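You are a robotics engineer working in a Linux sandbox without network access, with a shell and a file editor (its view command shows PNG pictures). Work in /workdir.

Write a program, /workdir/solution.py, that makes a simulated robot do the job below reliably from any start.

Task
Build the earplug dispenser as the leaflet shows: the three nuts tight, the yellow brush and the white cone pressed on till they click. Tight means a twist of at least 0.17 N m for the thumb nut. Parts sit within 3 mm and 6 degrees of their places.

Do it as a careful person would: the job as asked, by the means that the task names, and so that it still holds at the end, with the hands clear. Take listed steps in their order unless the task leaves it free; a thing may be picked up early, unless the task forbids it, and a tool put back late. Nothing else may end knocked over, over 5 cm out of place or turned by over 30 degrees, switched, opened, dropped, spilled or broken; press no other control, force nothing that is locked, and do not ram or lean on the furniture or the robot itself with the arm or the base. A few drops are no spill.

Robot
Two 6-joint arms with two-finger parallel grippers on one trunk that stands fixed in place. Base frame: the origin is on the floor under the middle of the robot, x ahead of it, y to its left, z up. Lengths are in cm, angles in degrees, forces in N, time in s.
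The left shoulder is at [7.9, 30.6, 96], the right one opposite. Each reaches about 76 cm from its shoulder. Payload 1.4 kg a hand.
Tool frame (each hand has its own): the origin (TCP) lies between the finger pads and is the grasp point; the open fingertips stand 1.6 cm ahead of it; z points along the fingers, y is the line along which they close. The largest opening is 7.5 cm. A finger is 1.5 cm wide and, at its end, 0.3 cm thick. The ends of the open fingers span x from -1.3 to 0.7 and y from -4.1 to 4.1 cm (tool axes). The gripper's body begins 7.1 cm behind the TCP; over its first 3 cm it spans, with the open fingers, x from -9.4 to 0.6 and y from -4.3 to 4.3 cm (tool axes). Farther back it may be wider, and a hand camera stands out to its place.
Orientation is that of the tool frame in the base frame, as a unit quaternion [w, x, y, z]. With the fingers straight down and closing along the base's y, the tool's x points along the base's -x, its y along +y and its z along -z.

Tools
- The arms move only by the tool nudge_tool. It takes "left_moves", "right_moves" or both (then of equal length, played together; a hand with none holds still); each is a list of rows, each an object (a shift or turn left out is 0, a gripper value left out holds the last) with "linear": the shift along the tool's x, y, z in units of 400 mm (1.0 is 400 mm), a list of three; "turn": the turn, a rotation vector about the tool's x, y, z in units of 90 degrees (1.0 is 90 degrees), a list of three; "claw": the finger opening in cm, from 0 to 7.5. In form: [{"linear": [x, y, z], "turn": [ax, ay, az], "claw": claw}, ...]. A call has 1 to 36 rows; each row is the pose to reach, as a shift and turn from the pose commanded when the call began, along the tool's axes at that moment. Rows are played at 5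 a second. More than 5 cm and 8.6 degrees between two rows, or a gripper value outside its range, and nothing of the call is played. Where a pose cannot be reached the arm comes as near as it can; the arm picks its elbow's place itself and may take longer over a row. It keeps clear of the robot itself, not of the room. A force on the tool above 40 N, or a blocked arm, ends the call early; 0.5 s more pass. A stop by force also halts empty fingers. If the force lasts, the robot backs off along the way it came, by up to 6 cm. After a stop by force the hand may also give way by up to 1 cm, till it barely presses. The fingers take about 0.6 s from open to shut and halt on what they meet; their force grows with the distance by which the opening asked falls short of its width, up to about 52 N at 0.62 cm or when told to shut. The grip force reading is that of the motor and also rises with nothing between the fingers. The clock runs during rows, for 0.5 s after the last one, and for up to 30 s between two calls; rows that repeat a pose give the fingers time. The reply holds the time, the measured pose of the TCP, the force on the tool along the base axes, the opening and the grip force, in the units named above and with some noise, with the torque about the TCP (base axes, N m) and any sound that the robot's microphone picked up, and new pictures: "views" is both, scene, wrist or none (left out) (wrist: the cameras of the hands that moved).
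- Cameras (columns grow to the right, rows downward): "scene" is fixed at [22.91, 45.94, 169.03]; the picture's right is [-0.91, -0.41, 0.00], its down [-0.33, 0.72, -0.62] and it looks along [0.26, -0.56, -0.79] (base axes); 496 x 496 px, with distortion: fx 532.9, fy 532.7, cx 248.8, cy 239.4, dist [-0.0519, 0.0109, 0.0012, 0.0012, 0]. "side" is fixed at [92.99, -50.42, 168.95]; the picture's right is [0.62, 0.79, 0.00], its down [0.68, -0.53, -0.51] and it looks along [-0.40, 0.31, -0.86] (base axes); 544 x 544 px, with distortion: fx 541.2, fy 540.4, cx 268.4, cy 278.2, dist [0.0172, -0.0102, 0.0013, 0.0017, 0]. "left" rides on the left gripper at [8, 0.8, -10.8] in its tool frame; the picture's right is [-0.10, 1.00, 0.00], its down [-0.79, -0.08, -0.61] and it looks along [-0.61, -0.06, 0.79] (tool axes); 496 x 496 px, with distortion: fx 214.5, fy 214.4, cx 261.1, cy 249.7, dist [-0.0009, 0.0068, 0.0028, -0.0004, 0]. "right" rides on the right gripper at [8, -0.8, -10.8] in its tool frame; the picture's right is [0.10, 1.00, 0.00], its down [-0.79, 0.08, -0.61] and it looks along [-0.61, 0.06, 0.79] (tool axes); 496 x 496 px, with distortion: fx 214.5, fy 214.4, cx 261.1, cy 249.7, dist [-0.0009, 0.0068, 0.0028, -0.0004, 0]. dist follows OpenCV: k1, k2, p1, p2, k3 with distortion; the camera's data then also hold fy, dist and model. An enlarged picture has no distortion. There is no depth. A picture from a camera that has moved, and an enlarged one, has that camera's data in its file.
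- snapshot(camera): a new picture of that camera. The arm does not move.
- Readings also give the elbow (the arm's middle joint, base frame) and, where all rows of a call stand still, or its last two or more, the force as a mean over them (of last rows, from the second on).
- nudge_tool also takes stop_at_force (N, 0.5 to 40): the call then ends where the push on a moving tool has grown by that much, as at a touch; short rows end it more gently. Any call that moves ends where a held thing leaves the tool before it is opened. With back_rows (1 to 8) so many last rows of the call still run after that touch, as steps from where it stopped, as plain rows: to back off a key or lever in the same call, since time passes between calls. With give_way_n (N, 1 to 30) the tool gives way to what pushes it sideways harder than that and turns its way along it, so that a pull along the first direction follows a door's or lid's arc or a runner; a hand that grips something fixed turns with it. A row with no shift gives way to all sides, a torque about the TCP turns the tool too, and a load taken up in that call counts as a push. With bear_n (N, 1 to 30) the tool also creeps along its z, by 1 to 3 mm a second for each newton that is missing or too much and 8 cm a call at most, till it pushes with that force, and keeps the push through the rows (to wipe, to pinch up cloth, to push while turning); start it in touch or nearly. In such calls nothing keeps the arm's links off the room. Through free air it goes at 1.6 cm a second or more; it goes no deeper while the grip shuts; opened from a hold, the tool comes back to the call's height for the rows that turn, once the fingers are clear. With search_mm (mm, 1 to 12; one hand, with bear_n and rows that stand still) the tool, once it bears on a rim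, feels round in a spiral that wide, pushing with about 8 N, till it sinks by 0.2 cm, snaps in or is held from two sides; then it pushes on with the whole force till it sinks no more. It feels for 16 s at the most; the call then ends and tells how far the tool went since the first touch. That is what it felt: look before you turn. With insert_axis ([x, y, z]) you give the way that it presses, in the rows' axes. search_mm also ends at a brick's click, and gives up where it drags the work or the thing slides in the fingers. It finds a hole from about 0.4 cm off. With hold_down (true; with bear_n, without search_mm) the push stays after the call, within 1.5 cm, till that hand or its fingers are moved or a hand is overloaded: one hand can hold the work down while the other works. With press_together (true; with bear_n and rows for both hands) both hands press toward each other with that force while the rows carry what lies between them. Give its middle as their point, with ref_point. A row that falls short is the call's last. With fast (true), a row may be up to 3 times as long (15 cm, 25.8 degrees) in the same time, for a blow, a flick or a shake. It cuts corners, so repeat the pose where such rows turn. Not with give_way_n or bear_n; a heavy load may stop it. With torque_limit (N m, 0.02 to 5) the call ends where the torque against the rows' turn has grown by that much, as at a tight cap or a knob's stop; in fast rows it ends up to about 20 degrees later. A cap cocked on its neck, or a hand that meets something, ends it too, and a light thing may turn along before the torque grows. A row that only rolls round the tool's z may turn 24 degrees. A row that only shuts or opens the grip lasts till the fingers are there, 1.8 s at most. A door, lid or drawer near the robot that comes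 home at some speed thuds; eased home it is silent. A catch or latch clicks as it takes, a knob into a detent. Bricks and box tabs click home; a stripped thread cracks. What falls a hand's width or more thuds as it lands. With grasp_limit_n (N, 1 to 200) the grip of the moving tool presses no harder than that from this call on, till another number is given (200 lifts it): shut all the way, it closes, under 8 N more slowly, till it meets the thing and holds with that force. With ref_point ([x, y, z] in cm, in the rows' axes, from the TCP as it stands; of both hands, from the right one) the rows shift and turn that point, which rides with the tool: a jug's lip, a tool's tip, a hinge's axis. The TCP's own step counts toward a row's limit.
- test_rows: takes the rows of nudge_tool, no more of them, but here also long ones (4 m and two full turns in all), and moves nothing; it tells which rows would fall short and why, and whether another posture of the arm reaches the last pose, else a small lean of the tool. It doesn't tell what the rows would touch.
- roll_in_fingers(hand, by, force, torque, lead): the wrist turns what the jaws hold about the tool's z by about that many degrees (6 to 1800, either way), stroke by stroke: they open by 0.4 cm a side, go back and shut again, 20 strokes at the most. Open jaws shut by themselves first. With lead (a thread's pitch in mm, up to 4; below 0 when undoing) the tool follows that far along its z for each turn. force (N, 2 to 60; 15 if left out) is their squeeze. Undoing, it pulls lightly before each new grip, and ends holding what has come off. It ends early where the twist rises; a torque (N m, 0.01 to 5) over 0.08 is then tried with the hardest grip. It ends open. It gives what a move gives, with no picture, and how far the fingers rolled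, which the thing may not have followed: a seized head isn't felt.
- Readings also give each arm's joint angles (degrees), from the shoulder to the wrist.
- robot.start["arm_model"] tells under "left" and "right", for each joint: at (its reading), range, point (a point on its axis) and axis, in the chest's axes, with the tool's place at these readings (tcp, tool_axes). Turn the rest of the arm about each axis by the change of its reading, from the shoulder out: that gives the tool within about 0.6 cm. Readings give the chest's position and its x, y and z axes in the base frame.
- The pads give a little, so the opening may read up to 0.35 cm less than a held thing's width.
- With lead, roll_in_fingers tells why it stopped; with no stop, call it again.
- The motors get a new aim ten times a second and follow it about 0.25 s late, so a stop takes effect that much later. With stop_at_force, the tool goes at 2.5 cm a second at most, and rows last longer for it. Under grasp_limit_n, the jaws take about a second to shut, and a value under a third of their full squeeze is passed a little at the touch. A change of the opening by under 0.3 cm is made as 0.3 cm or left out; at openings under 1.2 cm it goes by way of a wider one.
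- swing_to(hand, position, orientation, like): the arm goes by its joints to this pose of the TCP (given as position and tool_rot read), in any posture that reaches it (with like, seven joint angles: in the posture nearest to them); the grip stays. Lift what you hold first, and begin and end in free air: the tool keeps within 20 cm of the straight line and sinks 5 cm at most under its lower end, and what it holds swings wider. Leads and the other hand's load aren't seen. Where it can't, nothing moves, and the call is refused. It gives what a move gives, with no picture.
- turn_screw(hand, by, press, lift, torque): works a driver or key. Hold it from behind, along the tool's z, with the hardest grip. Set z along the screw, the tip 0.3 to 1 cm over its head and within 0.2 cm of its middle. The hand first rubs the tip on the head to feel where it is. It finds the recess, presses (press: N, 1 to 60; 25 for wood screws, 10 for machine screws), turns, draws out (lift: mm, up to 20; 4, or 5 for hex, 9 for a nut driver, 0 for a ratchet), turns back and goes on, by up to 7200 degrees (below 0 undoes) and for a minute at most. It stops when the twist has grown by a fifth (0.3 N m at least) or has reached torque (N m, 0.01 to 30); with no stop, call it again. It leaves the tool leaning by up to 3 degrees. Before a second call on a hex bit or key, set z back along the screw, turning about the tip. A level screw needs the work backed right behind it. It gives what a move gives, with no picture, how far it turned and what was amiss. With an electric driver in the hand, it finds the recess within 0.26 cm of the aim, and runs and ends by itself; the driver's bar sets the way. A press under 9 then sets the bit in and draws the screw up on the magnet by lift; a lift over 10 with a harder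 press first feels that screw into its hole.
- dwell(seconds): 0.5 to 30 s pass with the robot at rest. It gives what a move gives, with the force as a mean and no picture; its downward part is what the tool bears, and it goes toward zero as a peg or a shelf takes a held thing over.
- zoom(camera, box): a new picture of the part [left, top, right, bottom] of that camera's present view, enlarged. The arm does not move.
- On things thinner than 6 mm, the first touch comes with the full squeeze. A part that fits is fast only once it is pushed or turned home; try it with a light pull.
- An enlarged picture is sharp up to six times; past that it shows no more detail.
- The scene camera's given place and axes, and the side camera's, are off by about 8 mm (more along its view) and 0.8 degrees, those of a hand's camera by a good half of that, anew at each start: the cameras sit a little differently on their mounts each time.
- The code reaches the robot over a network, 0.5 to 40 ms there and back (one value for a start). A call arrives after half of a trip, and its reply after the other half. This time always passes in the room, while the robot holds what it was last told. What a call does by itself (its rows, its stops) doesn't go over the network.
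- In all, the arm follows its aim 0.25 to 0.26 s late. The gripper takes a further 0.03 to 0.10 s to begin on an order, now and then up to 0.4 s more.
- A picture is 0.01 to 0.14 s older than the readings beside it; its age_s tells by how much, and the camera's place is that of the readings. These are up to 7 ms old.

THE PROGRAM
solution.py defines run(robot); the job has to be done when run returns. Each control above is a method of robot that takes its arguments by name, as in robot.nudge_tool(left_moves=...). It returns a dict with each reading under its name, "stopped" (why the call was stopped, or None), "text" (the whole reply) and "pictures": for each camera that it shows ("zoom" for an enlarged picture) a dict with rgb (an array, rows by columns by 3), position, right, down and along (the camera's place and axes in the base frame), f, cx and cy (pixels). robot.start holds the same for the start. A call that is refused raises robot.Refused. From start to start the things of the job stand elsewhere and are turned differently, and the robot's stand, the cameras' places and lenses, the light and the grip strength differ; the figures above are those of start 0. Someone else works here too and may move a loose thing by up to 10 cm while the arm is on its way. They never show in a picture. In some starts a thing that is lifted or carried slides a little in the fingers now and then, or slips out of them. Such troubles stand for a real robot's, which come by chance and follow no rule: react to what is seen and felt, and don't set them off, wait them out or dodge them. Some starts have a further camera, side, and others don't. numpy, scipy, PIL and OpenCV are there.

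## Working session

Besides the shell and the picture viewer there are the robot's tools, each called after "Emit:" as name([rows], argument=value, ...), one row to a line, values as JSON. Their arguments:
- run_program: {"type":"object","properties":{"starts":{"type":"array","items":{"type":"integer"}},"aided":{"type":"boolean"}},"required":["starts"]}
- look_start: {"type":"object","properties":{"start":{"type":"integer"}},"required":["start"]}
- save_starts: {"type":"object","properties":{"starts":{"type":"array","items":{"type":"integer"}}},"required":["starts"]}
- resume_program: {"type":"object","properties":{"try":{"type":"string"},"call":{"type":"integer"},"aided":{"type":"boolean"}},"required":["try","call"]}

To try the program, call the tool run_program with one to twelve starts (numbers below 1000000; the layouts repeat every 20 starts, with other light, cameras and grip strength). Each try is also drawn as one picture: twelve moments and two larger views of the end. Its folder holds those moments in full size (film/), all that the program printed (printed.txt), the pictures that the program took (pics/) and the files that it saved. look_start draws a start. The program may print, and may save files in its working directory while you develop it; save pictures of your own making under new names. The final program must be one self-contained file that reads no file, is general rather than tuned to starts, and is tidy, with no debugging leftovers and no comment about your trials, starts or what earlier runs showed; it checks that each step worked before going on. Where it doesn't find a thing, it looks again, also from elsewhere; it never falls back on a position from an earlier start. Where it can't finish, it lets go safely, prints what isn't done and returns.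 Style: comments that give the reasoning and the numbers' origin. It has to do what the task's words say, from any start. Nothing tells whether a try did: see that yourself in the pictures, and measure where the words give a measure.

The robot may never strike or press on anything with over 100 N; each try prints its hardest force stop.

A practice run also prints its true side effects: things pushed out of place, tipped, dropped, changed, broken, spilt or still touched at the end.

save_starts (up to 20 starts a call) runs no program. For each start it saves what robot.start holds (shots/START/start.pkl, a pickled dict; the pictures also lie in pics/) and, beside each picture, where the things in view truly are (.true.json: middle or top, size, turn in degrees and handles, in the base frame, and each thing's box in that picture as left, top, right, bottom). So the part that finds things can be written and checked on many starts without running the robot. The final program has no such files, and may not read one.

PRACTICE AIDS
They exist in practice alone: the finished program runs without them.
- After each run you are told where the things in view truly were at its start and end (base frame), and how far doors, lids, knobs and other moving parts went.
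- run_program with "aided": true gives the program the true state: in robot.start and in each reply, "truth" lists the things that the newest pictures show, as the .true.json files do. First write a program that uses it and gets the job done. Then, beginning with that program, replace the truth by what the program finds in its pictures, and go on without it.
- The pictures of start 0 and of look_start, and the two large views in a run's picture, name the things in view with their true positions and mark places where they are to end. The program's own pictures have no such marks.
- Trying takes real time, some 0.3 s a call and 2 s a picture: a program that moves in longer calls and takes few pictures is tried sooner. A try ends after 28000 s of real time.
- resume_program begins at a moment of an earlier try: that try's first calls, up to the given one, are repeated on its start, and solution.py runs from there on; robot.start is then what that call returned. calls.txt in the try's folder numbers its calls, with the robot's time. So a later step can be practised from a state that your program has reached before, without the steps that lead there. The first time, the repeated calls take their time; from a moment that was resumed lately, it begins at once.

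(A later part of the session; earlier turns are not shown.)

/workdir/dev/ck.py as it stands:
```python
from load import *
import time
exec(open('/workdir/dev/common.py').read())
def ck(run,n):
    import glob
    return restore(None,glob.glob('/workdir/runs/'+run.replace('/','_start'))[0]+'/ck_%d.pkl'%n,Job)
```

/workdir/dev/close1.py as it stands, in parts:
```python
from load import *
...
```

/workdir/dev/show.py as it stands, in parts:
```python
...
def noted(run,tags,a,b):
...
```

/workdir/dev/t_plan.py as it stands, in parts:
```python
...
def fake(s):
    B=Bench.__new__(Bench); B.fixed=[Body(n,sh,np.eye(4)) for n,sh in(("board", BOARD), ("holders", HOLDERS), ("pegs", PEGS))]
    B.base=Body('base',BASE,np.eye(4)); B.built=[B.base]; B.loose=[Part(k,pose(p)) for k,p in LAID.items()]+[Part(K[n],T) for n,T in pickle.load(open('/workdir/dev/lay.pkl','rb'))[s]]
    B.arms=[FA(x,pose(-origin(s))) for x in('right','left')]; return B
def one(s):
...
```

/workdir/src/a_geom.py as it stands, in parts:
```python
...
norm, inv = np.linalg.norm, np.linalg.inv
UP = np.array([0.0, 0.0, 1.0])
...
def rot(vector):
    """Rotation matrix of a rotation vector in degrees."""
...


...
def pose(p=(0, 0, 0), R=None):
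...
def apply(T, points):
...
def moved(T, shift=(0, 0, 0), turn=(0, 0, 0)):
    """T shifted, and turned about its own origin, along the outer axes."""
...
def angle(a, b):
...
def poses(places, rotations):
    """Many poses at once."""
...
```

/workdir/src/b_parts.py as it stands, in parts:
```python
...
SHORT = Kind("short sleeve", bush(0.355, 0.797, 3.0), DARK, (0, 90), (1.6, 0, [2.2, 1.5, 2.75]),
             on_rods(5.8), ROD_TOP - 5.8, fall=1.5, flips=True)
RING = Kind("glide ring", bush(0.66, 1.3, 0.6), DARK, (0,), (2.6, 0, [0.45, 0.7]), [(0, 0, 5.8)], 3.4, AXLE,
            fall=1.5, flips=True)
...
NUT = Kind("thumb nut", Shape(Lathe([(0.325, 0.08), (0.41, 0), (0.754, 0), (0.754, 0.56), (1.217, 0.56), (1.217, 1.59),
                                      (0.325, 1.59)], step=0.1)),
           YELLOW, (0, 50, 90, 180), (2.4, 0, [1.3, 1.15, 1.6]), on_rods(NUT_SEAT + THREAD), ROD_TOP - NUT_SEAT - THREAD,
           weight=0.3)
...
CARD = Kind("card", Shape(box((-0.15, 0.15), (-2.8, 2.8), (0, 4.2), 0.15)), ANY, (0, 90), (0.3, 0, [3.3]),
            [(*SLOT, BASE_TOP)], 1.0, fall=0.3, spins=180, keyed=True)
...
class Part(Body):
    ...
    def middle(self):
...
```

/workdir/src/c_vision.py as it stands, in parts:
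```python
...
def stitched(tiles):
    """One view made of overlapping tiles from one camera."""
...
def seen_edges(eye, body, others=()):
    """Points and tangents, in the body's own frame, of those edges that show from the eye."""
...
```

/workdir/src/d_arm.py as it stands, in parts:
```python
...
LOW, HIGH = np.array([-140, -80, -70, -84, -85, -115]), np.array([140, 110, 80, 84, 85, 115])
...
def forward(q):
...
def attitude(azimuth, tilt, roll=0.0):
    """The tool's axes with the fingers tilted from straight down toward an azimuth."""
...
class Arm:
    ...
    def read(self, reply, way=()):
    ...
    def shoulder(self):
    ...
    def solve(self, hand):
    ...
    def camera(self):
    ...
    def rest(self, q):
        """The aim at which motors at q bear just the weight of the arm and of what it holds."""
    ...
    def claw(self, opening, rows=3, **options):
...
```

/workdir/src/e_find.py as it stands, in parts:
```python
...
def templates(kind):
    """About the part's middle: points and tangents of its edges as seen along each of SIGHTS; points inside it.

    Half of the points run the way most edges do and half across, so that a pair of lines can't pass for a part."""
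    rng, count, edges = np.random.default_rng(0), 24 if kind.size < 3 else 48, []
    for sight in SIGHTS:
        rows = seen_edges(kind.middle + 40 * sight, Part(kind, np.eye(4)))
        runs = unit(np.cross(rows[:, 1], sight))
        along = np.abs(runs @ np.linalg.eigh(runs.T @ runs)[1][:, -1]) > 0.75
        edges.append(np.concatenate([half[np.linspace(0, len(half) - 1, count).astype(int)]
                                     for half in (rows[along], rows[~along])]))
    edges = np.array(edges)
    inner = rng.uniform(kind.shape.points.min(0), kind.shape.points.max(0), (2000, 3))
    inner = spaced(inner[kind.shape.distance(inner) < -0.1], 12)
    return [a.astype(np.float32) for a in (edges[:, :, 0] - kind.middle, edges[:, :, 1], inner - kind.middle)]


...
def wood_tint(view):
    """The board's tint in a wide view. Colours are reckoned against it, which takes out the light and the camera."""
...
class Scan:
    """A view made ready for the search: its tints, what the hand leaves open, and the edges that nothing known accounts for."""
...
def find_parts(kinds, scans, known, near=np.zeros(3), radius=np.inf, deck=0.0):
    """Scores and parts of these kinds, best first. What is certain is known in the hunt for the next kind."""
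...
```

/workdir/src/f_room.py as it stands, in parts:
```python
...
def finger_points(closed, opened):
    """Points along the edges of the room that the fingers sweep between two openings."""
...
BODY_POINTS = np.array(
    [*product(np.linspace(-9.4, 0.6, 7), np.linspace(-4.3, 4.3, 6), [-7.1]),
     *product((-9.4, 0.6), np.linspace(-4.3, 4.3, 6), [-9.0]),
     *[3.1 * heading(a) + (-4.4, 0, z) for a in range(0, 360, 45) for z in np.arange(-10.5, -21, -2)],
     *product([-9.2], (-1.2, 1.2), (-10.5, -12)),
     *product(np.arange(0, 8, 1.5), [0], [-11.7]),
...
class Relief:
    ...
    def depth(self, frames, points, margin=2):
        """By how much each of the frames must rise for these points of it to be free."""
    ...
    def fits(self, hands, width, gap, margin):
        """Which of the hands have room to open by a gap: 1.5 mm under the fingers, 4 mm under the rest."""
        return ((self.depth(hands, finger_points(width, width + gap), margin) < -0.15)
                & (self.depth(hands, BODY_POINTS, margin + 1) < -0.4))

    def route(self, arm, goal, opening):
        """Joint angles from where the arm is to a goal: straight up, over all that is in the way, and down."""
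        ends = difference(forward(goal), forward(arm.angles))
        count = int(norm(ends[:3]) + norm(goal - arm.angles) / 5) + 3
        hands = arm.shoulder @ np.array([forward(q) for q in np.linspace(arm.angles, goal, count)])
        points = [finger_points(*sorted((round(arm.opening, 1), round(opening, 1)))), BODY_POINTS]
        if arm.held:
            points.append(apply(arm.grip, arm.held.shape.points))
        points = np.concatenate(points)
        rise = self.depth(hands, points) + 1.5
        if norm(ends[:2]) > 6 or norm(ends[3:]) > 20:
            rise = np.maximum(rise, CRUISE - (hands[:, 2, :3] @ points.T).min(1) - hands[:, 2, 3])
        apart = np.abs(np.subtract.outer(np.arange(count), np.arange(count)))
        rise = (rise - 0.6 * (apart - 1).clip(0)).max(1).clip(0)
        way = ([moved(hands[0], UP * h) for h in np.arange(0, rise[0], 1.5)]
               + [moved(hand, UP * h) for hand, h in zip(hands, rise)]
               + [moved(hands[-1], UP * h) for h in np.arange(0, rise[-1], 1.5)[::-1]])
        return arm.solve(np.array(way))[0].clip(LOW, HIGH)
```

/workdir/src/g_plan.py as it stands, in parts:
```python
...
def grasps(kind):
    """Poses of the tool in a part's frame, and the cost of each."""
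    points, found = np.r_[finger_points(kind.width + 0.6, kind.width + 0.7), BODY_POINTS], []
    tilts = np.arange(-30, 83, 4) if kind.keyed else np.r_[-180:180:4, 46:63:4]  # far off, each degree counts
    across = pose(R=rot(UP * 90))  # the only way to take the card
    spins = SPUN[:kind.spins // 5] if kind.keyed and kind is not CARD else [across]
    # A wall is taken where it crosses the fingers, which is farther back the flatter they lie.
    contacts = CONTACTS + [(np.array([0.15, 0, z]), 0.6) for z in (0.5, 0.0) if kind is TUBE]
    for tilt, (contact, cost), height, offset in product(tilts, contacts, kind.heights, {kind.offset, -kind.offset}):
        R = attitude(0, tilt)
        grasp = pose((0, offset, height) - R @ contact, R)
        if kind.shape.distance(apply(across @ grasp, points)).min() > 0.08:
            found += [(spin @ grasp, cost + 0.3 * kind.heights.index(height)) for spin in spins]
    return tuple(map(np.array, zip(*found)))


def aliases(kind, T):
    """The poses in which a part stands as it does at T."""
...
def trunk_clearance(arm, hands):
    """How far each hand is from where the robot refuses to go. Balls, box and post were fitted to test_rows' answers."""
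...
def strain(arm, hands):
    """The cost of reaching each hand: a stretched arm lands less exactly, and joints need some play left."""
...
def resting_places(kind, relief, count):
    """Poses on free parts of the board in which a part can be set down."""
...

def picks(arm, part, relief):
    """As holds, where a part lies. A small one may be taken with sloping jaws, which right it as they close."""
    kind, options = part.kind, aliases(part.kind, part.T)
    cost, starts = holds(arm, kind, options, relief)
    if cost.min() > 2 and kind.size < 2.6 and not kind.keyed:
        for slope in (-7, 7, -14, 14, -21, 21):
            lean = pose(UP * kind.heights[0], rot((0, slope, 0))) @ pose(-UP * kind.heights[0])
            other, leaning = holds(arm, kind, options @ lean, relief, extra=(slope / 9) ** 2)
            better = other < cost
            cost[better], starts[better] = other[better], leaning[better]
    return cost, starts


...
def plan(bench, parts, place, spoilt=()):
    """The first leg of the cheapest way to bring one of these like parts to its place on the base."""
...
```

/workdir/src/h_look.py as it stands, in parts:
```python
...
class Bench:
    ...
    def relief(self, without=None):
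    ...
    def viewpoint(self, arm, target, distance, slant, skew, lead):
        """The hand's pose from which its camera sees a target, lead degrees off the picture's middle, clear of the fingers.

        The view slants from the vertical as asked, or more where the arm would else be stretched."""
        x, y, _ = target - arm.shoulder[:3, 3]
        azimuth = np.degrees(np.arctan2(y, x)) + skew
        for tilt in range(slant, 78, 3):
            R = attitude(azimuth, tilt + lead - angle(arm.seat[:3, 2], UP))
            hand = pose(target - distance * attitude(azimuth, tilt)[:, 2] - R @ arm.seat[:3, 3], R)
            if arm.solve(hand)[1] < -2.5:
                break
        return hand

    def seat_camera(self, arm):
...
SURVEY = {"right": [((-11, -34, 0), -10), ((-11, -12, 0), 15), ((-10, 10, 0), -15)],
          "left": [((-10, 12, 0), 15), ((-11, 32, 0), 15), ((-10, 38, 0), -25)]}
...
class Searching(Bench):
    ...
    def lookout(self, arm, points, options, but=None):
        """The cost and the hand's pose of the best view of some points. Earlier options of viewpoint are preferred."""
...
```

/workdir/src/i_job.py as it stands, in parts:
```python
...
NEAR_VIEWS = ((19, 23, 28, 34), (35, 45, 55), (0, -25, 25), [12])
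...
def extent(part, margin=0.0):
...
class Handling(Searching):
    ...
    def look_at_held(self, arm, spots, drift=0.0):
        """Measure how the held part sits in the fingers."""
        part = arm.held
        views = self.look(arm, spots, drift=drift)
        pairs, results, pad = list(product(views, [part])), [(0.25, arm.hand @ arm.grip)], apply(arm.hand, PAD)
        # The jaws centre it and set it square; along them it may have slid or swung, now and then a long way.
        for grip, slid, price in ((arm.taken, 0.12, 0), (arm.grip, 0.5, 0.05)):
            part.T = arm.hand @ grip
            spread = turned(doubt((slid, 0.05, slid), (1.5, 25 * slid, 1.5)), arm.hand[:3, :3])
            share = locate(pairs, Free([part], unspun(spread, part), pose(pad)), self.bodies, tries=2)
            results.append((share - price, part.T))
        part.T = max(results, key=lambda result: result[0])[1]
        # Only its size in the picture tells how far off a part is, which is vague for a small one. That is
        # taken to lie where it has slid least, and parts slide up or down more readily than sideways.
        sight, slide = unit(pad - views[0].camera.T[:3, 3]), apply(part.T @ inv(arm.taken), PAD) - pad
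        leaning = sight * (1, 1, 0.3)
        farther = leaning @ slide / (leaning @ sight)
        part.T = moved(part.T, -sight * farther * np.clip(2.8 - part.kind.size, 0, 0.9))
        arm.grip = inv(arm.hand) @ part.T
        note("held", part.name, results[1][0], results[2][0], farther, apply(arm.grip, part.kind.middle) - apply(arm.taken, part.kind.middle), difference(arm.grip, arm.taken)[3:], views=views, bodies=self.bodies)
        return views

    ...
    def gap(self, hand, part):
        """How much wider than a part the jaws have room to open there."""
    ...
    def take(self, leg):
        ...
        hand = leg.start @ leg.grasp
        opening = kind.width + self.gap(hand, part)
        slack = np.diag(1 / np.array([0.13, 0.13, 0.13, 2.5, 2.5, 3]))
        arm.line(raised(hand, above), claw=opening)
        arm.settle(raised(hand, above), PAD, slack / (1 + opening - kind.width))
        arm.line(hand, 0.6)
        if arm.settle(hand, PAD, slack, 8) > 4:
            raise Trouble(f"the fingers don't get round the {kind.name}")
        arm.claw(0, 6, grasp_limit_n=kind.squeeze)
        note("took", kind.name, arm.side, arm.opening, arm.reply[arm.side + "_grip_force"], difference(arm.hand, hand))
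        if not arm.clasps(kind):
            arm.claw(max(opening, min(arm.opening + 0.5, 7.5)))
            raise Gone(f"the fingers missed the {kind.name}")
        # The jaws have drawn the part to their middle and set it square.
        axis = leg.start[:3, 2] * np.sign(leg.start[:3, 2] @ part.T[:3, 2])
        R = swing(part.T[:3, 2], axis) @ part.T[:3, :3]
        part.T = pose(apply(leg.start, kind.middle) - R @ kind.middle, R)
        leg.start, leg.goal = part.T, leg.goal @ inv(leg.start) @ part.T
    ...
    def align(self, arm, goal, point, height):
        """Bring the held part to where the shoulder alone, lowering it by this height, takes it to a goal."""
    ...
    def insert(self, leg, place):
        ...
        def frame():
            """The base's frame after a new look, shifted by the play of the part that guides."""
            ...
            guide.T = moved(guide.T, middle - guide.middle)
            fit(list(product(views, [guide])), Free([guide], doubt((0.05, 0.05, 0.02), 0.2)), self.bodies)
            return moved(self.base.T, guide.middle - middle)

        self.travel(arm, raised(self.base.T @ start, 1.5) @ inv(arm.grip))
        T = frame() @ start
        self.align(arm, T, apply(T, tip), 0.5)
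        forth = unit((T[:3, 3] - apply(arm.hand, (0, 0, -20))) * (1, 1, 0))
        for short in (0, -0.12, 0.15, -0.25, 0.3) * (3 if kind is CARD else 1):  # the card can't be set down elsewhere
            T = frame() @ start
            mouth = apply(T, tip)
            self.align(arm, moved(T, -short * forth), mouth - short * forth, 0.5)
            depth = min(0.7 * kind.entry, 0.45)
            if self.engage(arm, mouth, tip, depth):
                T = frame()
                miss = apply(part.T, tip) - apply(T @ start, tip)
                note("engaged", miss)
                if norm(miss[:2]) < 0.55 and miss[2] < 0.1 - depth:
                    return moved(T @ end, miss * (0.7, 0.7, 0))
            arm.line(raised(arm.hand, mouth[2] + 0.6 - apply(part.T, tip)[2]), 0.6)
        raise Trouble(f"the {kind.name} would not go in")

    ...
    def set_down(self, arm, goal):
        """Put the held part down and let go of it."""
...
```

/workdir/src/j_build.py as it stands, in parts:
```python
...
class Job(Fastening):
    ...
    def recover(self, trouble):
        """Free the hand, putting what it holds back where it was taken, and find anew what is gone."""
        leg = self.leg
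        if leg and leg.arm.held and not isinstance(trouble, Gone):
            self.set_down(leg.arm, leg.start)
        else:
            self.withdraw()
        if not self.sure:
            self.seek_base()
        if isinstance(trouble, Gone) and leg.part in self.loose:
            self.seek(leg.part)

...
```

```bash
cd /workdir && cat dev/ed.py && rm -rf dev/src_old3 && cp -r src dev/src_old3 && cat > dev/s_.py <<'E'
import os; os.chdir('/workdir')
def sub(f,a,b):
    s=open('src/'+f).read(); assert s.count(a)==1,(f,a,s.count(a)); open('src/'+f,'w').write(s.replace(a,b))
sub('h_look.py','''        The view slants from the vertical as asked, or more where the arm would else be stretched."""
        x, y, _ = target - arm.shoulder[:3, 3]
        azimuth = np.degrees(np.arctan2(y, x)) + skew
        for tilt in range(slant, 78, 3):
            R = attitude(azimuth, tilt + lead - angle(arm.seat[:3, 2], UP))
            hand = pose(target - distance * attitude(azimuth, tilt)[:, 2] - R @ arm.seat[:3, 3], R)
            if arm.solve(hand)[1] < -2.5:
                break
        return hand
''','''        The view slants from the vertical as asked: more where the arm would be stretched, less where it would be cramped."""
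        x, y, _ = target - arm.shoulder[:3, 3]
        azimuth, tilts, seat = np.degrees(np.arctan2(y, x)) + skew, np.arange(slant % 3 - 15, 78, 3), arm.seat
        sights = np.array([attitude(azimuth, tilt) for tilt in tilts])
        R = sights @ rot((0, angle(seat[:3, 2], UP) - lead, 0))
        hands = poses(target - distance * sights[:, :, 2] - R @ seat[:3, 3], R)
        q, beyond = arm.solve(hands)
        lack = (beyond + 2.5).clip(0) + (3 - trunk_clearance(arm, hands)).clip(0) + 0.2 * norm(q - q.clip(LOW, HIGH), axis=1)
        return hands[(100 * lack + np.abs(tilts - slant)).argmin()]
''')
sub('f_room.py','''        way = ([moved(hands[0], UP * h) for h in np.arange(0, rise[0], 1.5)]
               + [moved(hand, UP * h) for hand, h in zip(hands, rise)]
               + [moved(hands[-1], UP * h) for h in np.arange(0, rise[-1], 1.5)[::-1]])
        return arm.solve(np.array(way))[0].clip(LOW, HIGH)
''','''        way = np.array([moved(hands[0], UP * h) for h in np.arange(0, rise[0], 1.5)]
                       + [moved(hand, UP * h) for hand, h in zip(hands, rise)]
                       + [moved(hands[-1], UP * h) for h in np.arange(0, rise[-1], 1.5)[::-1]])
        for _ in range(3):
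            way[:, 0, 3] += (1.5 - trunk_clearance(arm, way)).clip(0)
        return arm.solve(way)[0].clip(LOW, HIGH)
''')
sub('f_room.py','''straight up, over all that is in the way, and down."""''','''up, over all that is in the way, round the trunk, and down."""''')
sub('f_room.py','''        """Which of the hands have room to open by a gap: 1.5 mm under the fingers, 4 mm under the rest."""
        return ((self.depth(hands, finger_points(width, width + gap), margin) < -0.15)
''','''        """Which of the hands have room to open by a gap: 1.5 mm under the fingers, 4 mm under the rest.

        The pads need no wide margin on their inside, where the part and what it stands on are."""
        return ((self.depth(hands, finger_points(width + 0.5 * margin, width + gap), margin) < -0.15)
''')
sub('b_parts.py','''DARK, (0,), (2.6, 0, [0.45, 0.7])''','''DARK, (0, 90), (2.6, 0, [0.45, 0.7])''')
sub('e_find.py','''        rows = seen_edges(kind.middle + 40 * sight, Part(kind, np.eye(4)))
''','''        rows = seen_edges(kind.middle + 40 * sight, Part(kind, np.eye(4)))
        rows = rows[np.abs(rows[:, 1] @ sight) < 0.94]  # an edge seen end on has no steady direction
''')
sub('i_job.py','''        arm.claw(0, 6, grasp_limit_n=kind.squeeze)
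''','''        # A light touch first lets hand and part find each other's middle. Thin walls get the full squeeze anyway.
        arm.claw([(kind.width - 0.15) * (kind.width > 1)] * 3 + [0] * 4, 7, grasp_limit_n=kind.squeeze)
''')
sub('i_job.py','''        # Only its size in the picture tells how far off a part is, which is vague for a small one. That is
        # taken to lie where it has slid least, and parts slide up or down more readily than sideways.
''','''        # Only its size in the picture tells how far off a part is. Blur makes a small one look up to 2 mm too far,
        # and a nut's knurls leave it in doubt: that is taken to have slid up or down rather than away.
''')
sub('i_job.py','''        part.T = moved(part.T, -sight * farther * np.clip(2.8 - part.kind.size, 0, 0.9))
''','''        if part.kind.size < 2.5:
            part.T = moved(part.T, -sight * (0.75 * farther if part.kind is NUT else np.clip(0.7 * farther, -0.1, 0.2)))
''')
sub('i_job.py','''        for short in (0, -0.12, 0.15, -0.25, 0.3) * (3 if kind is CARD else 1):  # the card can't be set down elsewhere
            T = frame() @ start
            mouth = apply(T, tip)
            self.align(arm, moved(T, -short * forth), mouth - short * forth, 0.5)
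''','''        # The aim is least sure along the line of sight. The card gets more tries, as it can't be set down elsewhere.
        for short in (0, -0.1, 0.1) * 5 if kind is CARD else (0, 0.15, -0.12, 0.3, -0.25, 0.45):
            T = moved(frame() @ start, -short * forth)
            mouth = apply(T, tip)
            self.align(arm, T, mouth, 0.5)
''')
sub('i_job.py','''norm(miss[:2]) < 0.55 and''','''norm(miss[:2]) < 0.7 and''')
sub('g_plan.py','''def picks(arm, part, relief):''','''def easy_place(arm, start, relief):
    """The pose in which to set the held part down for another try: upright on the board, or else where it was taken."""
    kind = arm.held.kind
    spots = [] if kind is CARD else resting_places(kind, relief, 20)
    options = np.concatenate([[start]] + [aliases(kind, pose(spot)) for spot in spots])
    hands = options @ inv(arm.taken)
    cost = strain(arm, hands) + 0.6 * (2 + relief.depth(hands, BODY_POINTS)).clip(0, 2) + (np.arange(len(hands)) == 0)
    return options[np.where(relief.fits(hands, kind.width, 0.8, 1), cost, np.inf).argmin()]


def picks(arm, part, relief):''')
sub('j_build.py','''        """Free the hand, putting what it holds back where it was taken, and find anew what is gone."""''','''        """Free the hand, setting down what it holds, and find anew what is gone."""''')
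sub('j_build.py','''            self.set_down(leg.arm, leg.start)
''','''            self.set_down(leg.arm, easy_place(leg.arm, leg.start, self.relief(leg.part)))
''')
E
python dev/s_.py; cat src/c_vision.py; cat dev/t_plan.py dev/t_hunt.py
```

```text
def sub(f,a,b,n=1):
    f=f if f.startswith('/') else '/workdir/src/'+f+'.py'
    s=open(f).read(); assert a in s,(f,a); open(f,'w').write(s.replace(a,b) if n==0 else s.replace(a,b,n))
def between(f,a,b,new):
    """replace from the start of a up to (not including) b; b None: to the end"""
    f=f if f.startswith('/') else '/workdir/src/'+f+'.py'
    s=open(f).read(); i=s.index(a); j=len(s) if b is None else s.index(b,i+1); open(f,'w').write(s[:i]+new+s[j:])


# ---------------------------------------------------------------- pictures and edge fitting

def camera_pose(picture):
    u, _, v = np.linalg.svd(np.c_[picture["right"], picture["down"], picture["along"]])
    return pose(picture["position"], u @ v)


class Camera:
    """Where a camera stood, and what of the robot was in its way. All pictures from there share it."""

    def __init__(self, T, blockers=()):
        self.T, self.blockers = T, list(blockers)


class View:
    """An enlarged picture, which has no distortion."""

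    def __init__(self, picture, camera):
        self.camera = camera
        self.f, self.centre = picture["f"], np.array([picture["cx"], picture["cy"]]) - 0.5
        self.rgb = np.ascontiguousarray(picture["rgb"])
        self.size = np.array(self.rgb.shape[1::-1])
        # The root evens out the contrast of edges between dark and between bright things.
        self.tone = cv2.GaussianBlur(16 * np.sqrt(self.rgb.astype(np.float32) + 12), (0, 0), 0.8)
        self.grain = np.median(norm(self.tone[::4, 2:] - self.tone[::4, :-2], axis=2)) / 2
        self.responses = {}

    def project(self, points):
        local = apply(inv(self.camera.T), points)
        depth = np.maximum(local[..., 2], 1e-3)
        return self.centre + self.f * local[..., :2] / depth[..., None], depth

    def inside(self, pixels, border=3):
        return ((pixels >= border) & (pixels < self.size - 1 - border)).all(-1)

    def ray(self, pixel):
        return self.camera.T[:3, :3] @ unit(np.r_[(pixel - self.centre) / self.f, 1])

    @cached_property
    def sharp_edges(self):
        """For eight directions, from 0 to 255: how clearly an edge runs across it at each second pixel.

        Shadows and gleams have strong but soft edges, so a slope only counts as far as it tops those beside it."""
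        maps, (y, x) = [], np.mgrid[-4:5, -4:5]
        for c, s, _ in map(heading, np.arange(8) * 22.5):
            across, along = c * x + s * y, c * y - s * x
            kernel = across * np.exp(-across ** 2 / 0.9 - along ** 2 / 9)
            slope = cv2.filter2D(self.tone, -1, kernel / (kernel * across).sum())
            slope = np.sqrt(cv2.transform(slope * slope, np.ones((1, 3))))
            kernel = np.exp(-2 * (np.abs(across) - 3) ** 2 - 2 * along ** 2)
            ridge = slope - cv2.filter2D(slope, -1, kernel / kernel.sum())
            maps.append(pooled((255 * (ridge - 0.2 - 0.6 * self.grain).clip(0) / (slope + 2)).astype(np.uint8), 2))
        maps = np.array(maps)
        return maps * (maps > 0.6 * maps.max(0))

    def response(self, shrink):
        """The sharp edges, smaller by an even factor and a little blurred."""
        if shrink not in self.responses:
            self.responses[shrink] = np.array([cv2.GaussianBlur(pooled(layer, shrink // 2), (3, 3), 0.6) for layer in self.sharp_edges])
        return self.responses[shrink]


def pooled(image, size):
    """The greatest value in each square of that size."""
    return cv2.dilate(image, np.ones((size, size)), anchor=(0, 0))[::size, ::size]


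def stitched(tiles):
    """One view made of overlapping tiles from one camera."""
    f = tiles[0].f
    centre = np.max([tile.centre * f / tile.f for tile in tiles], 0) - 3
    size = tuple(np.max([centre + (tile.size - tile.centre) * f / tile.f for tile in tiles], 0).astype(int) - 3)
    total = 0
    for tile in tiles:
        ramp = np.minimum(np.arange(tile.size[0]), np.arange(tile.size[0])[::-1]).clip(0.1, 60)
        weighted = (np.dstack([tile.rgb, np.ones(tile.size)]) * np.outer(ramp, ramp)[..., None]).astype(np.float32)
        total = total + cv2.warpAffine(weighted, np.c_[np.eye(2) * f / tile.f, centre - tile.centre * f / tile.f], size)
    rgb = np.round(total[..., :3] / (total[..., 3:] + 1e-9)).astype(np.uint8)
    return View({"rgb": rgb, "f": f, "cx": centre[0] + 0.5, "cy": centre[1] + 0.5}, tiles[0].camera)


def sample(image, pixels):
    pixels = pixels.astype(np.float32)
    return cv2.remap(image, pixels[..., 0], pixels[..., 1], cv2.INTER_LINEAR, borderMode=cv2.BORDER_REPLICATE)


def seen_edges(eye, body, others=()):
    """Points and tangents, in the body's own frame, of those edges that show from the eye."""
    local_eye = apply(inv(body.T), eye)
    rows = body.shape.edges(local_eye)
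    lifted = rows[:, 0] + 0.02 * unit(rows[:, 2] + rows[:, 3])
    if not body.shape.clear:
        keep = ~body.shape.hides(lifted, local_eye)
        rows, lifted = rows[keep], lifted[keep]
    lifted = apply(body.T, lifted)
    lifted += 0.12 * unit(eye - lifted)
    for other in others:
        if other is not body and not other.shape.clear and len(rows):
            keep = ~other.hides(lifted, eye)
            rows, lifted = rows[keep], lifted[keep]
    return rows[:, :2]


def drawn(view, T, edges):
    """The edges of a body at T in a view: points, pixels, normals in the picture, depths."""
    points = apply(T, edges[:, 0])
    pixels, depth = view.project(points)
    run = unit(view.project(points + 0.01 * edges[:, 1] @ T[:3, :3].T)[0] - pixels)
    keep = view.inside(pixels) & (depth > 1)
    return points[keep], pixels[keep], np.c_[-run[keep, 1], run[keep, 0]], depth[keep]


def edge_offsets(view, pixels, normals, reach):
    """How far along each normal the likeliest sharp edge lies, and how clear it is (0: there is none)."""
    steps = np.arange(-reach - 4, reach + 5)
    line = pixels[:, None] + steps[:, None] * normals[:, None]
    side = 1.5 * np.c_[normals[:, 1], -normals[:, 0]][:, None]
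    left, middle, right = [sample(view.tone, line + k * side) for k in (-1, 0, 1)]
    profile = (left + middle + right) / 3
    slope = norm(profile[:, 2:] - profile[:, :-2], axis=2) / 2
    along, steps = norm(right - left, axis=2)[:, 4:-4] / 3, steps[4:-4]
    a, b, c = slope[:, 2:-4], slope[:, 3:-3], slope[:, 4:-2]
    ridge = b - np.maximum(0.4 + 1.2 * view.grain, np.minimum(slope[:, :-6], slope[:, 6:]))
    clear = np.where((b >= a) & (b > c) & (b > 1.5 * along), ridge.clip(0) / (b + 3), 0)
    offset = steps + 0.5 * (a - c) / np.minimum(a - 2 * b + c, -1e-6)
    best = (clear * np.exp(-(steps / reach) ** 2)).argmax(1)
    rows = np.arange(len(best))
    return np.where(clear[rows, best] > 0, offset[rows, best], 0), clear[rows, best]


def direction_bins(normals):
    return np.round(np.arctan2(normals[:, 1], normals[:, 0]) * 8 / np.pi).astype(int) % 8


def pixel_rates(view, points, pixels, normals, depth):
    """How many pixels an edge moves along its normal for each cm that its point moves."""
    inward = -(normals * (pixels - view.centre)).sum(1)
    return (np.c_[normals * view.f, inward] / depth[:, None]) @ view.camera.T[:3, :3].T


def doubt(shift, turn):
    """The covariance of a pose that may be off by so many cm and degrees."""
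    return np.diag(np.r_[np.broadcast_to(shift, 3), np.broadcast_to(turn, 3)] ** 2.0)


def unspun(spread, part):
    """A covariance without the turn about a round part's own axis, which no picture shows."""
    if part.kind.spins:
        return spread
    axis = np.r_[0, 0, 0, part.T[:3, 2]]
    return inv(inv(spread) + 100 * np.outer(axis, axis))


class Free:
    """Bodies or cameras that a fit may move as one, with the covariance of their pose."""

    def __init__(self, members, spread, about=None):
        self.members = members
        self.start = self.T = members[0].T if about is None else about
        self.prior, self.spread, self.stiffness = spread, spread, inv(spread)

    def move(self, step):
        new = moved(self.T, step[:3], step[3:])
        for member in self.members:
            member.T = new @ inv(self.T) @ member.T
        self.T = new

    @property
    def surprise(self):
        """How many standard deviations it has moved."""
        step = difference(self.T, self.start)
        return np.sqrt(step @ self.stiffness @ step)

    def rates(self, view, body, points, pixels_per_cm):
        """How far edges of a body move in a view for each cm and degree that this free moves."""
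        sign = (body in self.members) - (view.camera in self.members)
        return sign * np.c_[pixels_per_cm, np.radians(np.cross(points - self.T[:3, 3], pixels_per_cm))]


def outlines(pairs, others):
    """For each camera and body among pairs of a view and a body: the edges that show."""
    return {(camera, body): seen_edges(camera.T[:3, 3], body, others + camera.blockers)
            for camera, body in {(view.camera, body) for view, body in pairs}}


def balance(bins):
    """Weights that keep the few edge points that run one way from being outvoted by the many that run another."""
    return 1 / np.sqrt(np.bincount(bins)[bins] + 10)


def search(pairs, free, others, seed, count=1500):
    """Move the free to the best of many poses drawn from its covariance, ever closer round the good ones."""
    rng, edges, tracks = np.random.default_rng(seed), outlines(pairs, others), []
    for view, body in pairs:
        rows = edges[view.camera, body]
        points, pixels, normals, depth = drawn(view, body.T, rows[::len(rows) // 150 + 1])
        flow = [free.rates(view, body, points, pixel_rates(view, points, pixels, 0 * pixels + way, depth))
                for way in np.eye(2)]
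        tracks.append((view, pixels, np.stack(flow, 1), direction_bins(normals)))
    flows = np.concatenate([flow for _, _, flow, _ in tracks]).reshape(-1, 6)
    metric = 2 * flows.T @ flows / max(len(flows), 1)
    best = np.zeros((1, 6))
    first = 16 if np.trace(metric @ free.prior) > 30 ** 2 else 8
    for shrink, reach in ((first, np.inf), (8, first), (4, 6), (4, 4), (2, 2.5), (2, 1.5)):
        # Each round moves the edges by about its reach in pixels, however far that takes the pose.
        spread = inv(free.stiffness / 1.3 + metric / reach ** 2)
        steps = best[np.arange(count) % len(best)]
        steps[len(best):] += rng.normal(size=(count - len(best), 6)) @ np.linalg.cholesky(spread).T
        scores = np.zeros(count)
        for view, pixels, flow, bins in tracks:
            maps = np.pad(view.response(shrink), ((0, 0), (1, 1), (1, 1)))
            u, v = ((pixels[..., None] + flow @ steps.T + 0.5) / shrink + 1).astype(int).transpose(1, 0, 2)
            scores += balance(bins) @ maps[bins[:, None], v.clip(0, maps.shape[1] - 1), u.clip(0, maps.shape[2] - 1)]
        best = steps[np.argsort(-scores * (1 - 0.003 * (steps @ free.stiffness * steps).sum(1)))[:20]]
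    free.move(best[0])


def fit(pairs, free, others, reaches=(8, 5, 3, 2, 2)):
    """Move the free till the bodies' edges lie on the views' edges (robust Gauss-Newton).

    Gives the share of the edge points that found an edge."""
    for turn, reach in enumerate(reaches):
        if turn in (0, len(reaches) - 2):
            edges = outlines(pairs, others)
        rows = [np.zeros((0, 10))]
        for view, body in pairs:
            points, pixels, normals, depth = drawn(view, body.T, edges[view.camera, body])
            if len(points):
                # An edge is known to about 0.4 px, a shape to about 0.1 mm.
                rows.append(np.c_[free.rates(view, body, points, pixel_rates(view, points, pixels, normals, depth)),
                                  np.transpose(edge_offsets(view, pixels, normals, reach)),
                                  np.hypot(0.4, 0.01 * view.f / depth), balance(direction_bins(normals))])
        J, (offset, clear, noise, votes) = np.concatenate(rows)[:, :6], np.concatenate(rows)[:, 6:].T
        pull, step = free.stiffness @ difference(free.start, free.T), np.zeros(6)
        for width in (1.0, 0.5, 0.35, 0.35):
            # Neighbouring points err alike, so only one in four counts.
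            w = clear / noise ** 2 / 4 / (1 + ((offset - J @ step) / max(width * reach, 1.0)) ** 2) ** 2
            free.spread = inv(J.T @ (J * w[:, None]) + free.stiffness)
            step = free.spread @ (J.T @ (w * offset) + pull)
        free.move(step)
    return votes @ (np.minimum(clear / 0.4, 1) * np.exp(-((offset - J @ step) / (3 * noise)) ** 2)) / (votes.sum() + 3)


def locate(pairs, free, others, enough=1.0, tries=5):
    """Fit the free from where it is and from the results of searches, till that share of the edge points has found an edge.

    Leaves it at the best pose and gives its share."""
    results = []
    for seed in range(tries, -1, -1):
        free.move(difference(free.start, free.T))
        if seed:
            search(pairs, free, others, seed)
        share = fit(pairs, free, others)
        results.append((share - 0.002 * free.surprise ** 2, share, free.T, free.spread))
        if share >= enough:
            break
    _, share, T, free.spread = max(results, key=lambda result: result[0])
    free.move(difference(T, free.T))
    return share
from load import *
import resource
def stand(s): return {3:(0,-5),15:(0,-5),16:(0,-5),6:(-15,-15),9:(-15,-15),18:(-15,-15)}.get(s%20,(0,0))
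def origin(s): return np.array([61+float(os.environ.get("DX",0))+stand(s)[0],-12+stand(s)[1],75.1])
K={k.name:k for k in KINDS}
class FA(Arm):
    def __init__(s,side,floor): s.side=side; s.guess=floor@pose(SHOULDERS[side]); s.state=FIRST_GUESS.copy(); s.held=None
def fake(s):
    B=Bench.__new__(Bench); B.fixed=[Body(n,sh,np.eye(4)) for n,sh in(("board", BOARD), ("holders", HOLDERS), ("pegs", PEGS))]
    B.base=Body('base',BASE,np.eye(4)); B.built=[B.base]; B.loose=[Part(k,pose(p)) for k,p in LAID.items()]+[Part(K[n],T) for n,T in pickle.load(open('/workdir/dev/lay.pkl','rb'))[s]]
    B.arms=[FA(x,pose(-origin(s))) for x in('right','left')]; return B
def one(s):
    B=fake(s); o=f'{s}:'; t=time.time()
    for k in KINDS:
        o+=' |'+k.name[:2]
        for pl in k.places:
            o+=' '
            for i in range(4):
                L=plan(B,[p for p in B.loose if p.kind is k],np.array(pl))
                if i==0: o+='%.1f'%L.cost
                o+=L.arm.side[0].upper()+'>'.join('%.0f'%angle((T@L.grasp)[:3,2],-UP)+('(%.1f)'%b if b>-1.8 else '') for T in(L.start,L.goal) for b in[L.arm.solve(T@L.grasp)[1]])
                L.part.T=L.goal
                if L.last or not np.isfinite(L.cost): break
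            L.part.T=pose(pl); B.loose.remove(L.part); B.built.append(L.part)
    print(o,'%.0fs %dM'%(time.time()-t,resource.getrusage(0).ru_maxrss//1000),flush=True)
if __name__=='__main__':
    from multiprocessing import Pool
    with Pool(2) as p: p.map(one,[int(a) for a in sys.argv[1:]] or range(20),1)
from sv3 import *
import resource
NAME={'hopper tube':'tube','hopper lid':'lid'}; KN={k.name:k for k in KINDS}; K=[LONG,SHORT,NUT,CONE,BRUSH,TUBE,LID]
CB=[(-13.7,-42.3,-11.7,-13.3),(-16.9,-29.3,-21.6,-7.1),(-7.7,-31.3,-16.4,-17),(13,-26,-12.7,-17.3),(-8.7,-41.1,-20.1,-17.3),(-8.6,-28.1,-11.9,-1.9),(-21.7,-40.4,-13.9,-3.1),(-17.1,-40,13.5,-10.9),(-16.9,-35.7,-16,-5),(-12.6,-41.1,-18,-12.3),(-10.4,-40.3,-14.1,-3.9),(.9,-40.3,-23,-20.1),(-17.9,-42.4,12.5,-16),(1.1,-40.6,-17.6,-19.9),(-12.9,-27.7,-11.6,-2.6),(-13.7,-35.3,-23,-17.1),(-13.6,-28.3,-15,-20),(-8,-28.7,-20.4,-19.1),(-.6,-40.6,-14.1,-20.4),(-11.3,-40.6,-18.3,-10.3)]
def true(s):
    return [(NAME.get(m,m),np.array(c[:2]),t['tilt'],.45) for (m,c),t in truth(s).items() if KN.get(NAME.get(m,m)) in K]+[('thumb nut',np.array([-16.2,-23.5]),0,.45),('cone',np.array(CB[s][:2]),None,1.5),('brush',np.array(CB[s][2:]),None,1.5)]
def scans(s,B): return [Scan(stitched(v[1:]),35,wood_tint(v[0]),B) for v in views(s)]
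def one(s):
    B=landmarks(); t=time.time(); F=find_parts([LID,NUT,SHORT,BRUSH,CONE,LONG,TUBE],scans(s,B),B)
    print(f'{s}:{time.time()-t:.0f}s/{resource.getrusage(0).ru_maxrss//1000}M',end=' ',flush=True); pickle.dump(([(sc,p.name,p.T,p.info) for sc,p in F],true(s)),open(f'/tmp/hunt{s}.pkl','wb'))
def report(score,verbose=True):
    bad=0
    for s in range(20):
        F,T=pickle.load(open(f'/tmp/hunt{s}.pkl','rb')); found=[]; o=f'{s}'
        for _,n,M,info in sorted(F,key=lambda x:-score(*x[3])):
            p=Part(KN[n],M); p.info=info
            if not any(overlap(p,q) or overlap(q,p) for q in found if norm(p.middle-q.middle)<9): found.append(p)
        for k in K:
            o+=' |'+k.name[:2]+k.name[-1]; n=len(k.places)
            for i,p in enumerate([p for p in found if p.kind is k][:n+1]):
                tl=angle(p.T[:3,2],UP); ok=any(m==k.name and norm(p.middle[:2]-c)<tol and (t is None or abs(min(tl,180-tl)-t)<9) for m,c,t,tol in T); sc=100*score(*p.info)
                o+=' (%.0f%s)'%(sc,'!'*ok) if i==n else ' %.0f'%sc+('' if ok else '@%.0f,%.0f'%tuple(p.middle[:2]))+('t%.0f'%tl if tl>6 else ''); bad+=i<n and not ok
        if verbose: print(o)
    return bad
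if __name__=='__main__':
    from multiprocessing import Pool
    with Pool(2,maxtasksperchild=1) as p: p.map(one,[int(a) for a in sys.argv[1:]] or range(20),1)
    print(); print(report(lambda sh,e,c,n:np.sqrt(sh*e)*c))
```

```bash
cd /workdir && cat > dev/s_.py <<'E'
from ck import *
from show import *
B=ck('029/149',505)
arm=B.arms[0]
part=[p for p in B.loose if p.kind is NUT][0]
t=time.time(); c,h=B.lookout(arm,extent(part),NEAR_VIEWS,part); print(c,h[:3,3],arm.solve(h),time.time()-t)
path=B.relief().route(arm,arm.solve(h)[0].clip(LOW,HIGH),5.4)
H=np.array([arm.shoulder@forward(q) for q in path]); print(trunk_clearance(arm,H).min())
for r in (3.5,14):
  for skews in ((-25, -8), (25, 8)):
    c,h=B.lookout(arm,np.array([part.middle+UP]),((23 + r, 30 + r), (30, 41, 52), skews, [10 + r])); print(r,c,h[:3,3],arm.solve(h),trunk_clearance(arm,h[None]))
for a in B.arms:
    for target,skew in SURVEY[a.side]:
        for askew in (0,-14,14):
            h=B.viewpoint(a,np.array(target),40,32,skew+askew,25); print(a.side,target,askew,'%.0f'%(angle(h[:3,2],-UP)+37.7-25),a.solve(h)[0],trunk_clearance(a,h[None]))
B=ck('029/153',372)
ring=[p for p in B.loose if p.kind is RING][0]; B.loose.remove(ring)
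def scans(a,b,pt): return [Scan(stitched(V[1:]),0.9*norm(V[0].camera.T[:3,3]-pt),wood_tint(V[0]),B.bodies) for n,V,_ in noted('029/153','look',a,b)]
for a,b,pt,r in((394,397,(-7,32.7,0),14),(466,471,(-20.2,-17.7,1),2.5),(482,488,(-21,-17.4,0),14)):
    F=find_parts([RING],scans(a,b,pt),B.bodies,np.array(pt),r)
    print([('%.2f'%s,p.middle,round(angle(p.T[:3,2],UP))) for s,p in F[:3]])
    if a==394:
        p=F[0][1]; B.loose.append(p); L=plan(B,[p],np.array(RING.places[0])); print(L.arm.side,L.cost,L.last); B.loose.remove(p)
B.loose.append(ring); L=plan(B,[ring],np.array(RING.places[0])); hand=L.start@L.grasp; print(L.arm.side,L.cost,L.last,apply(inv(hand),ring.middle),B.gap(hand,ring),L.arm.solve(hand))
B=ck('029/155',329)
p=[p for p in B.loose if p.kind is SHORT][0]; L=plan(B,[p],np.array(SHORT.places[2])); A=L.arm; A.held=p; A.grip=A.taken=inv(L.grasp); p.T=L.start
t=time.time(); T=easy_place(A,L.start,B.relief(p)); print(T, A.solve(T@L.grasp),time.time()-t)
E
cd dev && timeout 500 python s_.py
```

```text
0.4804272615866469 [-20.48  -2.71   5.51] (array([-9.16, 20.33, 39.93, 44.85,  4.28, 17.2 ]), np.float64(-23.990318610464268)) 0.5118484497070312
3.715333451134322
3.5 0.5509315045089682 [-21.62  -2.12  13.99] (array([-7.69,  4.04, 35.4 , 63.19,  3.85, 18.77]), np.float64(-22.279778236035504)) [3.54]
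3.5 0.5418678845233715 [-21.62  -1.95  13.98] (array([  8.17,   7.42,  32.99,  65.33,  -3.52, -14.6 ]), np.float64(-21.38970999949206)) [3.54]
14 50.0 [-21.6   -2.13  25.45] (array([-5.25, -9.23, 18.01, 83.89,  0.55, 21.58]), np.float64(-16.163506832157182)) [4.03]
14 50.0 [-22.23  -2.22  25.45] (array([  5.02, -10.34,  18.87,  84.14,  -0.2 , -18.15]), np.float64(-16.44903971187219)) [2.98]
right (-11, -34, 0) 0 32 [-43.5    4.9    2.77  64.46  -5.92  14.47] [14.26]
right (-11, -34, 0) -14 32 [-39.13   8.55  -1.41  67.5  -11.46  32.18] [17.55]
right (-11, -34, 0) 14 32 [-48.53   3.68   4.04  63.74   0.31  -3.55] [13.26]
right (-11, -12, 0) 0 29 [-23.55 -16.26  19.96  71.88   4.97 -18.49] [4.12]
right (-11, -12, 0) -14 26 [-17.59 -10.95  15.    73.69  -0.46   0.76] [4.52]
right (-11, -12, 0) 14 32 [-32.92 -17.94  22.18  72.29  12.48 -40.95] [7.37]
right (-10, 10, 0) 0 32 [ 31.37 -16.15  21.16  68.11  -7.1   23.1 ] [5.59]
right (-10, 10, 0) -14 32 [ 36.98 -11.48  17.39  70.71 -12.5   42.25] [10.27]
right (-10, 10, 0) 14 32 [ 24.19 -18.37  22.86  67.13  -0.36   2.98] [3.01]
left (-10, 12, 0) 0 35 [-61.07  29.09 -27.58  67.55   7.55 -19.75] [12.75]
left (-10, 12, 0) -14 32 [-56.34  34.3  -37.45  73.85   0.38  -2.36] [15.23]
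left (-10, 12, 0) 14 38 [-66.8   29.75 -26.95  67.54  16.01 -38.06] [10.45]
left (-11, 32, 0) 0 32 [-47.11  -0.76   7.96  65.     7.17 -21.69] [12.36]
left (-11, 32, 0) -14 32 [-41.52  -3.06  10.33  63.55   0.78  -3.11] [10.31]
left (-11, 32, 0) 14 32 [-51.6    3.95   2.85  68.6   12.48 -39.67] [11.99]
left (-10, 38, 0) 0 32 [-21.92  -5.63  12.45  67.25 -11.07  32.58] [11.52]
left (-10, 38, 0) -14 32 [-17.17  -0.46   7.32  71.55 -15.71  51.27] [16.37]
left (-10, 38, 0) 14 32 [-27.99  -8.46  15.11  64.75  -4.91  13.28] [8.24]
[('0.42', array([-8.3 , 33.08,  1.19]), 89), ('0.10', array([-7.46, 35.01,  0.16]), 1)]
left 6.603798594536241 False
[('0.25', array([-20.5 , -15.97,   1.23]), 65), ('0.24', array([-20.19, -19.47,   0.59]), 65)]
[('0.29', array([-20.43, -31.4 ,   0.94]), 63), ('0.25', array([-20.24, -17.38,   0.61]), 63), ('0.20', array([-20.23, -15.04,   0.58]), 63)]
right 2.6266990831459838 True [ 0.47 -0.    1.49] 1.6 (array([ 47.3 ,  74.9 , -42.34,   4.14,  -1.67,   2.16]), np.float64(-1.9177622852621639))
[[  0.57   0.82   0.   -11.  ]
 [ -0.82   0.57   0.    19.  ]
 [  0.     0.     1.     0.  ]
 [  0.     0.     0.     1.  ]] (array([ 35.69,  44.92,  14.73, -21.09,  -0.25,   0.75]), np.float64(-15.09788966021506)) 0.07149004936218262
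```

```bash
cd /workdir && cat > dev/s_.py <<'E'
from ed import *
sub('g_plan','''            found += [(spin @ grasp, cost + 0.3 * kind.heights.index(height)) for spin in spins]
''','''            cost += 0.3 * kind.heights.index(height) + 1.5 * (height > kind.height + 0.05)  # held by the pads' corners only
            found += [(spin @ grasp, cost) for spin in spins]
''')
from ck import *
for r,n in (('029/153',372),('029/149',346),('029/150',427)):
    B=ck(r,n)
    ring=[p for p in B.loose if p.kind is RING][0]
    L=plan(B,[ring],np.array(RING.places[0])); hand=L.start@L.grasp; print(L.arm.side,L.cost,L.last,apply(inv(hand),ring.middle),B.gap(hand,ring),L.arm.solve(hand),angle(hand[:3,2],-UP),L.goal[:3,3])
E
cd dev && timeout 500 python s_.py; (timeout 560 python t_plan.py 2 3 4 5 7 8 9 12 13 15 16 19)
```

```text
right 2.869650076403035 True [ 0.27 -0.    1.34] 1.6 (array([ 47.3 ,  75.2 , -42.37,   3.86,  -1.67,   2.17]), np.float64(-1.913624126783553)) 54.0 [ 0.32 -0.18  6.3 ]
right 0.800633614209743 True [-0.05  0.    1.04] 1.6 (array([46.48, 47.77, -3.59, 26.63,  0.1 ,  2.78]), np.float64(-9.701167130829333)) 19.999999999999993 [-0.15  0.05  6.8 ]
right 3.0551273832287578 True [ 0.27 -0.    1.34] 1.6 (array([ 47.22,  76.69, -45.1 ,   5.25,  -1.11,   2.  ]), np.float64(-1.5693265579650202)) 54.0 [-0.03  0.1   6.3 ]
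2: |cu 0.0R36>36 |lo 0.2R56>56 0.0L58>58 4.4L57>58R40>40 |ax 0.4R54>54 |sh 0.2R56>56 0.0R46>46 1.2R23>68 |gl 3.3R54(-1.4)>54 |wh 1.7L62>62 |co 0.0R42>42 |th 0.0R57>60 0.4R60>62 3.2R50(-1.4)>50 |br 7.9R44>44 |co 2.3R50>50 |ca 2.5L54>54 |tu 0.9R64>64 |li 0.0R53>58 42s 412M
3: |cu 0.0R32>32 |lo 0.0R55>56 0.6R56>56 4.0L43>44R36>36 |ax 0.0R54>54 |sh 0.0R56>56 0.0R44>44 3.7R53(-1.5)>50 |gl 1.7R50>50 |wh 4.0L66>66 |co 0.0R42>42 |th 0.0R54>56 0.4R44>46 2.4R42>48 |br 6.3R49>48 |co 5.9R52(-1.4)>50 |ca 3.3R18>18 |tu 1.6R66>72 |li 0.0R60>68 43s 412M
5: |cu 0.0R36>36 |lo 0.2R56>56 0.0R48>48 0.8R60>60 |ax 0.4R54>54 |sh 0.0R60>60 0.0R46>46 2.7R52>50 |gl 3.3R54(-1.4)>54 |wh 1.7L62>62 |co 0.0R46>46 |th 0.0R58>60 0.7L78>64 2.7R12>48 |br 7.9R45>44 |co 2.3R50>50 |ca 2.5L54>54 |tu 0.0R50>50 |li 0.0R48>54 25s 420M
4: |cu 0.0R36>36 |lo 0.2R56>56 0.0R48>48 4.0L24>24R40>40 |ax 0.4R54>54 |sh 0.0R60>60 0.0R46>46 0.0R40>40 |gl 3.3R54(-1.4)>54 |wh 1.7L62>62 |co 0.0R46>46 |th 0.0R58>60 0.0L61>62 0.0R37>40 |br 7.9R45>44 |co 2.4R44>44 |ca 2.5L54>54 |tu 1.5R64>72 |li 0.0R51>52 43s 420M
7: |cu 0.0R36>36 |lo 0.2R56>56 0.0L58>58 4.0L24>24R40>40 |ax 0.4R54>54 |sh 0.0R60>60 0.0R46>46 0.0R40>40 |gl 3.3R54(-1.4)>54 |wh 1.7L62>62 |co 0.0R42>42 |th 0.0R58>60 0.5R50>52 2.7R42>48 |br 13.2R53(-1.4)>54 |co 2.6R44>44 |ca 2.5L54>54 |tu 2.2R65>72 |li 0.0R51>52 46s 422M
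8: |cu 0.0R36>36 |lo 0.2R56>56 0.1L58>58 4.0L32>32R40>40 |ax 0.4R54>54 |sh 0.2R57>56 0.0R47>46 0.0R41>40 |gl 3.3R54(-1.4)>54 |wh 1.7L62>62 |co 0.0R42>42 |th 0.0R58>60 0.0L55>58 0.0R38>40 |br 7.9R44>44 |co 2.3R50>50 |ca 2.5L54>54 |tu 0.0R58>58 |li 0.0R51>52 48s 420M
9: |cu 0.0R8>8 |lo 0.0R44>44 0.0R28>28 0.7R12>12 |ax 0.0R14>14 |sh 0.0R20>20 0.1R4>4 1.6R22>68 |gl 0.8R20>20 |wh 0.1R38>38 |co 0.0R10>10 |th 0.0R20>20 0.2R1>0 1.3R28>24 |br 1.9R16>16 |co 0.2R13>12 |ca 0.5L50>50 |tu 0.0R50>58 |li 0.0R15>16 41s 422M
13: |cu 0.0R36>36 |lo 0.3R56>56 0.0L58>58 0.9R60>60 |ax 0.4R54>54 |sh 0.0R60>60 0.0R55>54 0.0R40>40 |gl 3.3R54(-1.4)>54 |wh 1.7L62>62 |co 0.0R46>46 |th 0.0R58>60 0.5R51>52 3.7R53(-1.4)>56 |br 7.9R44>44 |co 3.2R41>40 |ca 2.5L54>54 |tu 1.5R66>72 |li 0.0R51>52 33s 422M
12: |cu 0.0R36>36 |lo 0.2R56>56 0.0L58>58 4.0L19>20R40>40 |ax 0.4R54>54 |sh 0.0R60>60 0.0R46>46 0.0R40>40 |gl 3.3R54(-1.4)>54 |wh 1.7L62>62 |co 0.0R46>46 |th 0.0R59>60 0.0L56>58 2.7R14>44 |br 11.1R50>52 |co 7.5R22>19R40>50 |ca 2.5L54>54 |tu 2.1R64>72 |li 0.0R50>56 116s 420M
15: |cu 0.0R32>32 |lo 0.0R56>56 0.0R48>48 1.2R58>58 |ax 0.0R54>54 |sh 0.0R58>58 0.0R44>44 4.3R54(-1.2)>52 |gl 1.7R50>50 |wh 4.0L66>66 |co 0.0R42>42 |th 0.0R53>56 0.4R44>46 0.2R37>40 |br 15.7R8>10R62>28R48>48 |co 2.1R40>40 |ca 3.3R18>18 |tu 2.7R65(-1.5)>72 |li 0.0R48>48 101s 422M
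16: |cu 0.0R32>32 |lo 4.0L32>32R56>56 1.1L58>58 4.8L57>58R36>36 |ax 0.0R54>54 |sh 0.0R58>58 0.0R45>44 0.1R36>36 |gl 1.7R50>50 |wh 4.0L66>66 |co 0.1R38>38 |th 0.0R55>56 1.0R56>40 2.3R11>44 |br 6.3R48>48 |co 2.1R40>40 |ca 3.3R18>18 |tu 0.1R58>58 |li 0.0R47>48 65s 487M
19: |cu 0.0R36>36 |lo 0.2R56>56 0.2L56>56 4.0L50>50R40>40 |ax 0.4R54>54 |sh 0.0R60>60 0.0R47>46 0.0R40>40 |gl 3.3R54(-1.4)>54 |wh 1.7L62>62 |co 0.0R46>46 |th 0.0R57>60 0.3L55>58 2.6R51>52 |br 7.9R45>44 |co 2.5R45>44 |ca 2.5L54>54 |tu 0.1R51>58 |li 0.0R51>52 45s 471M
```

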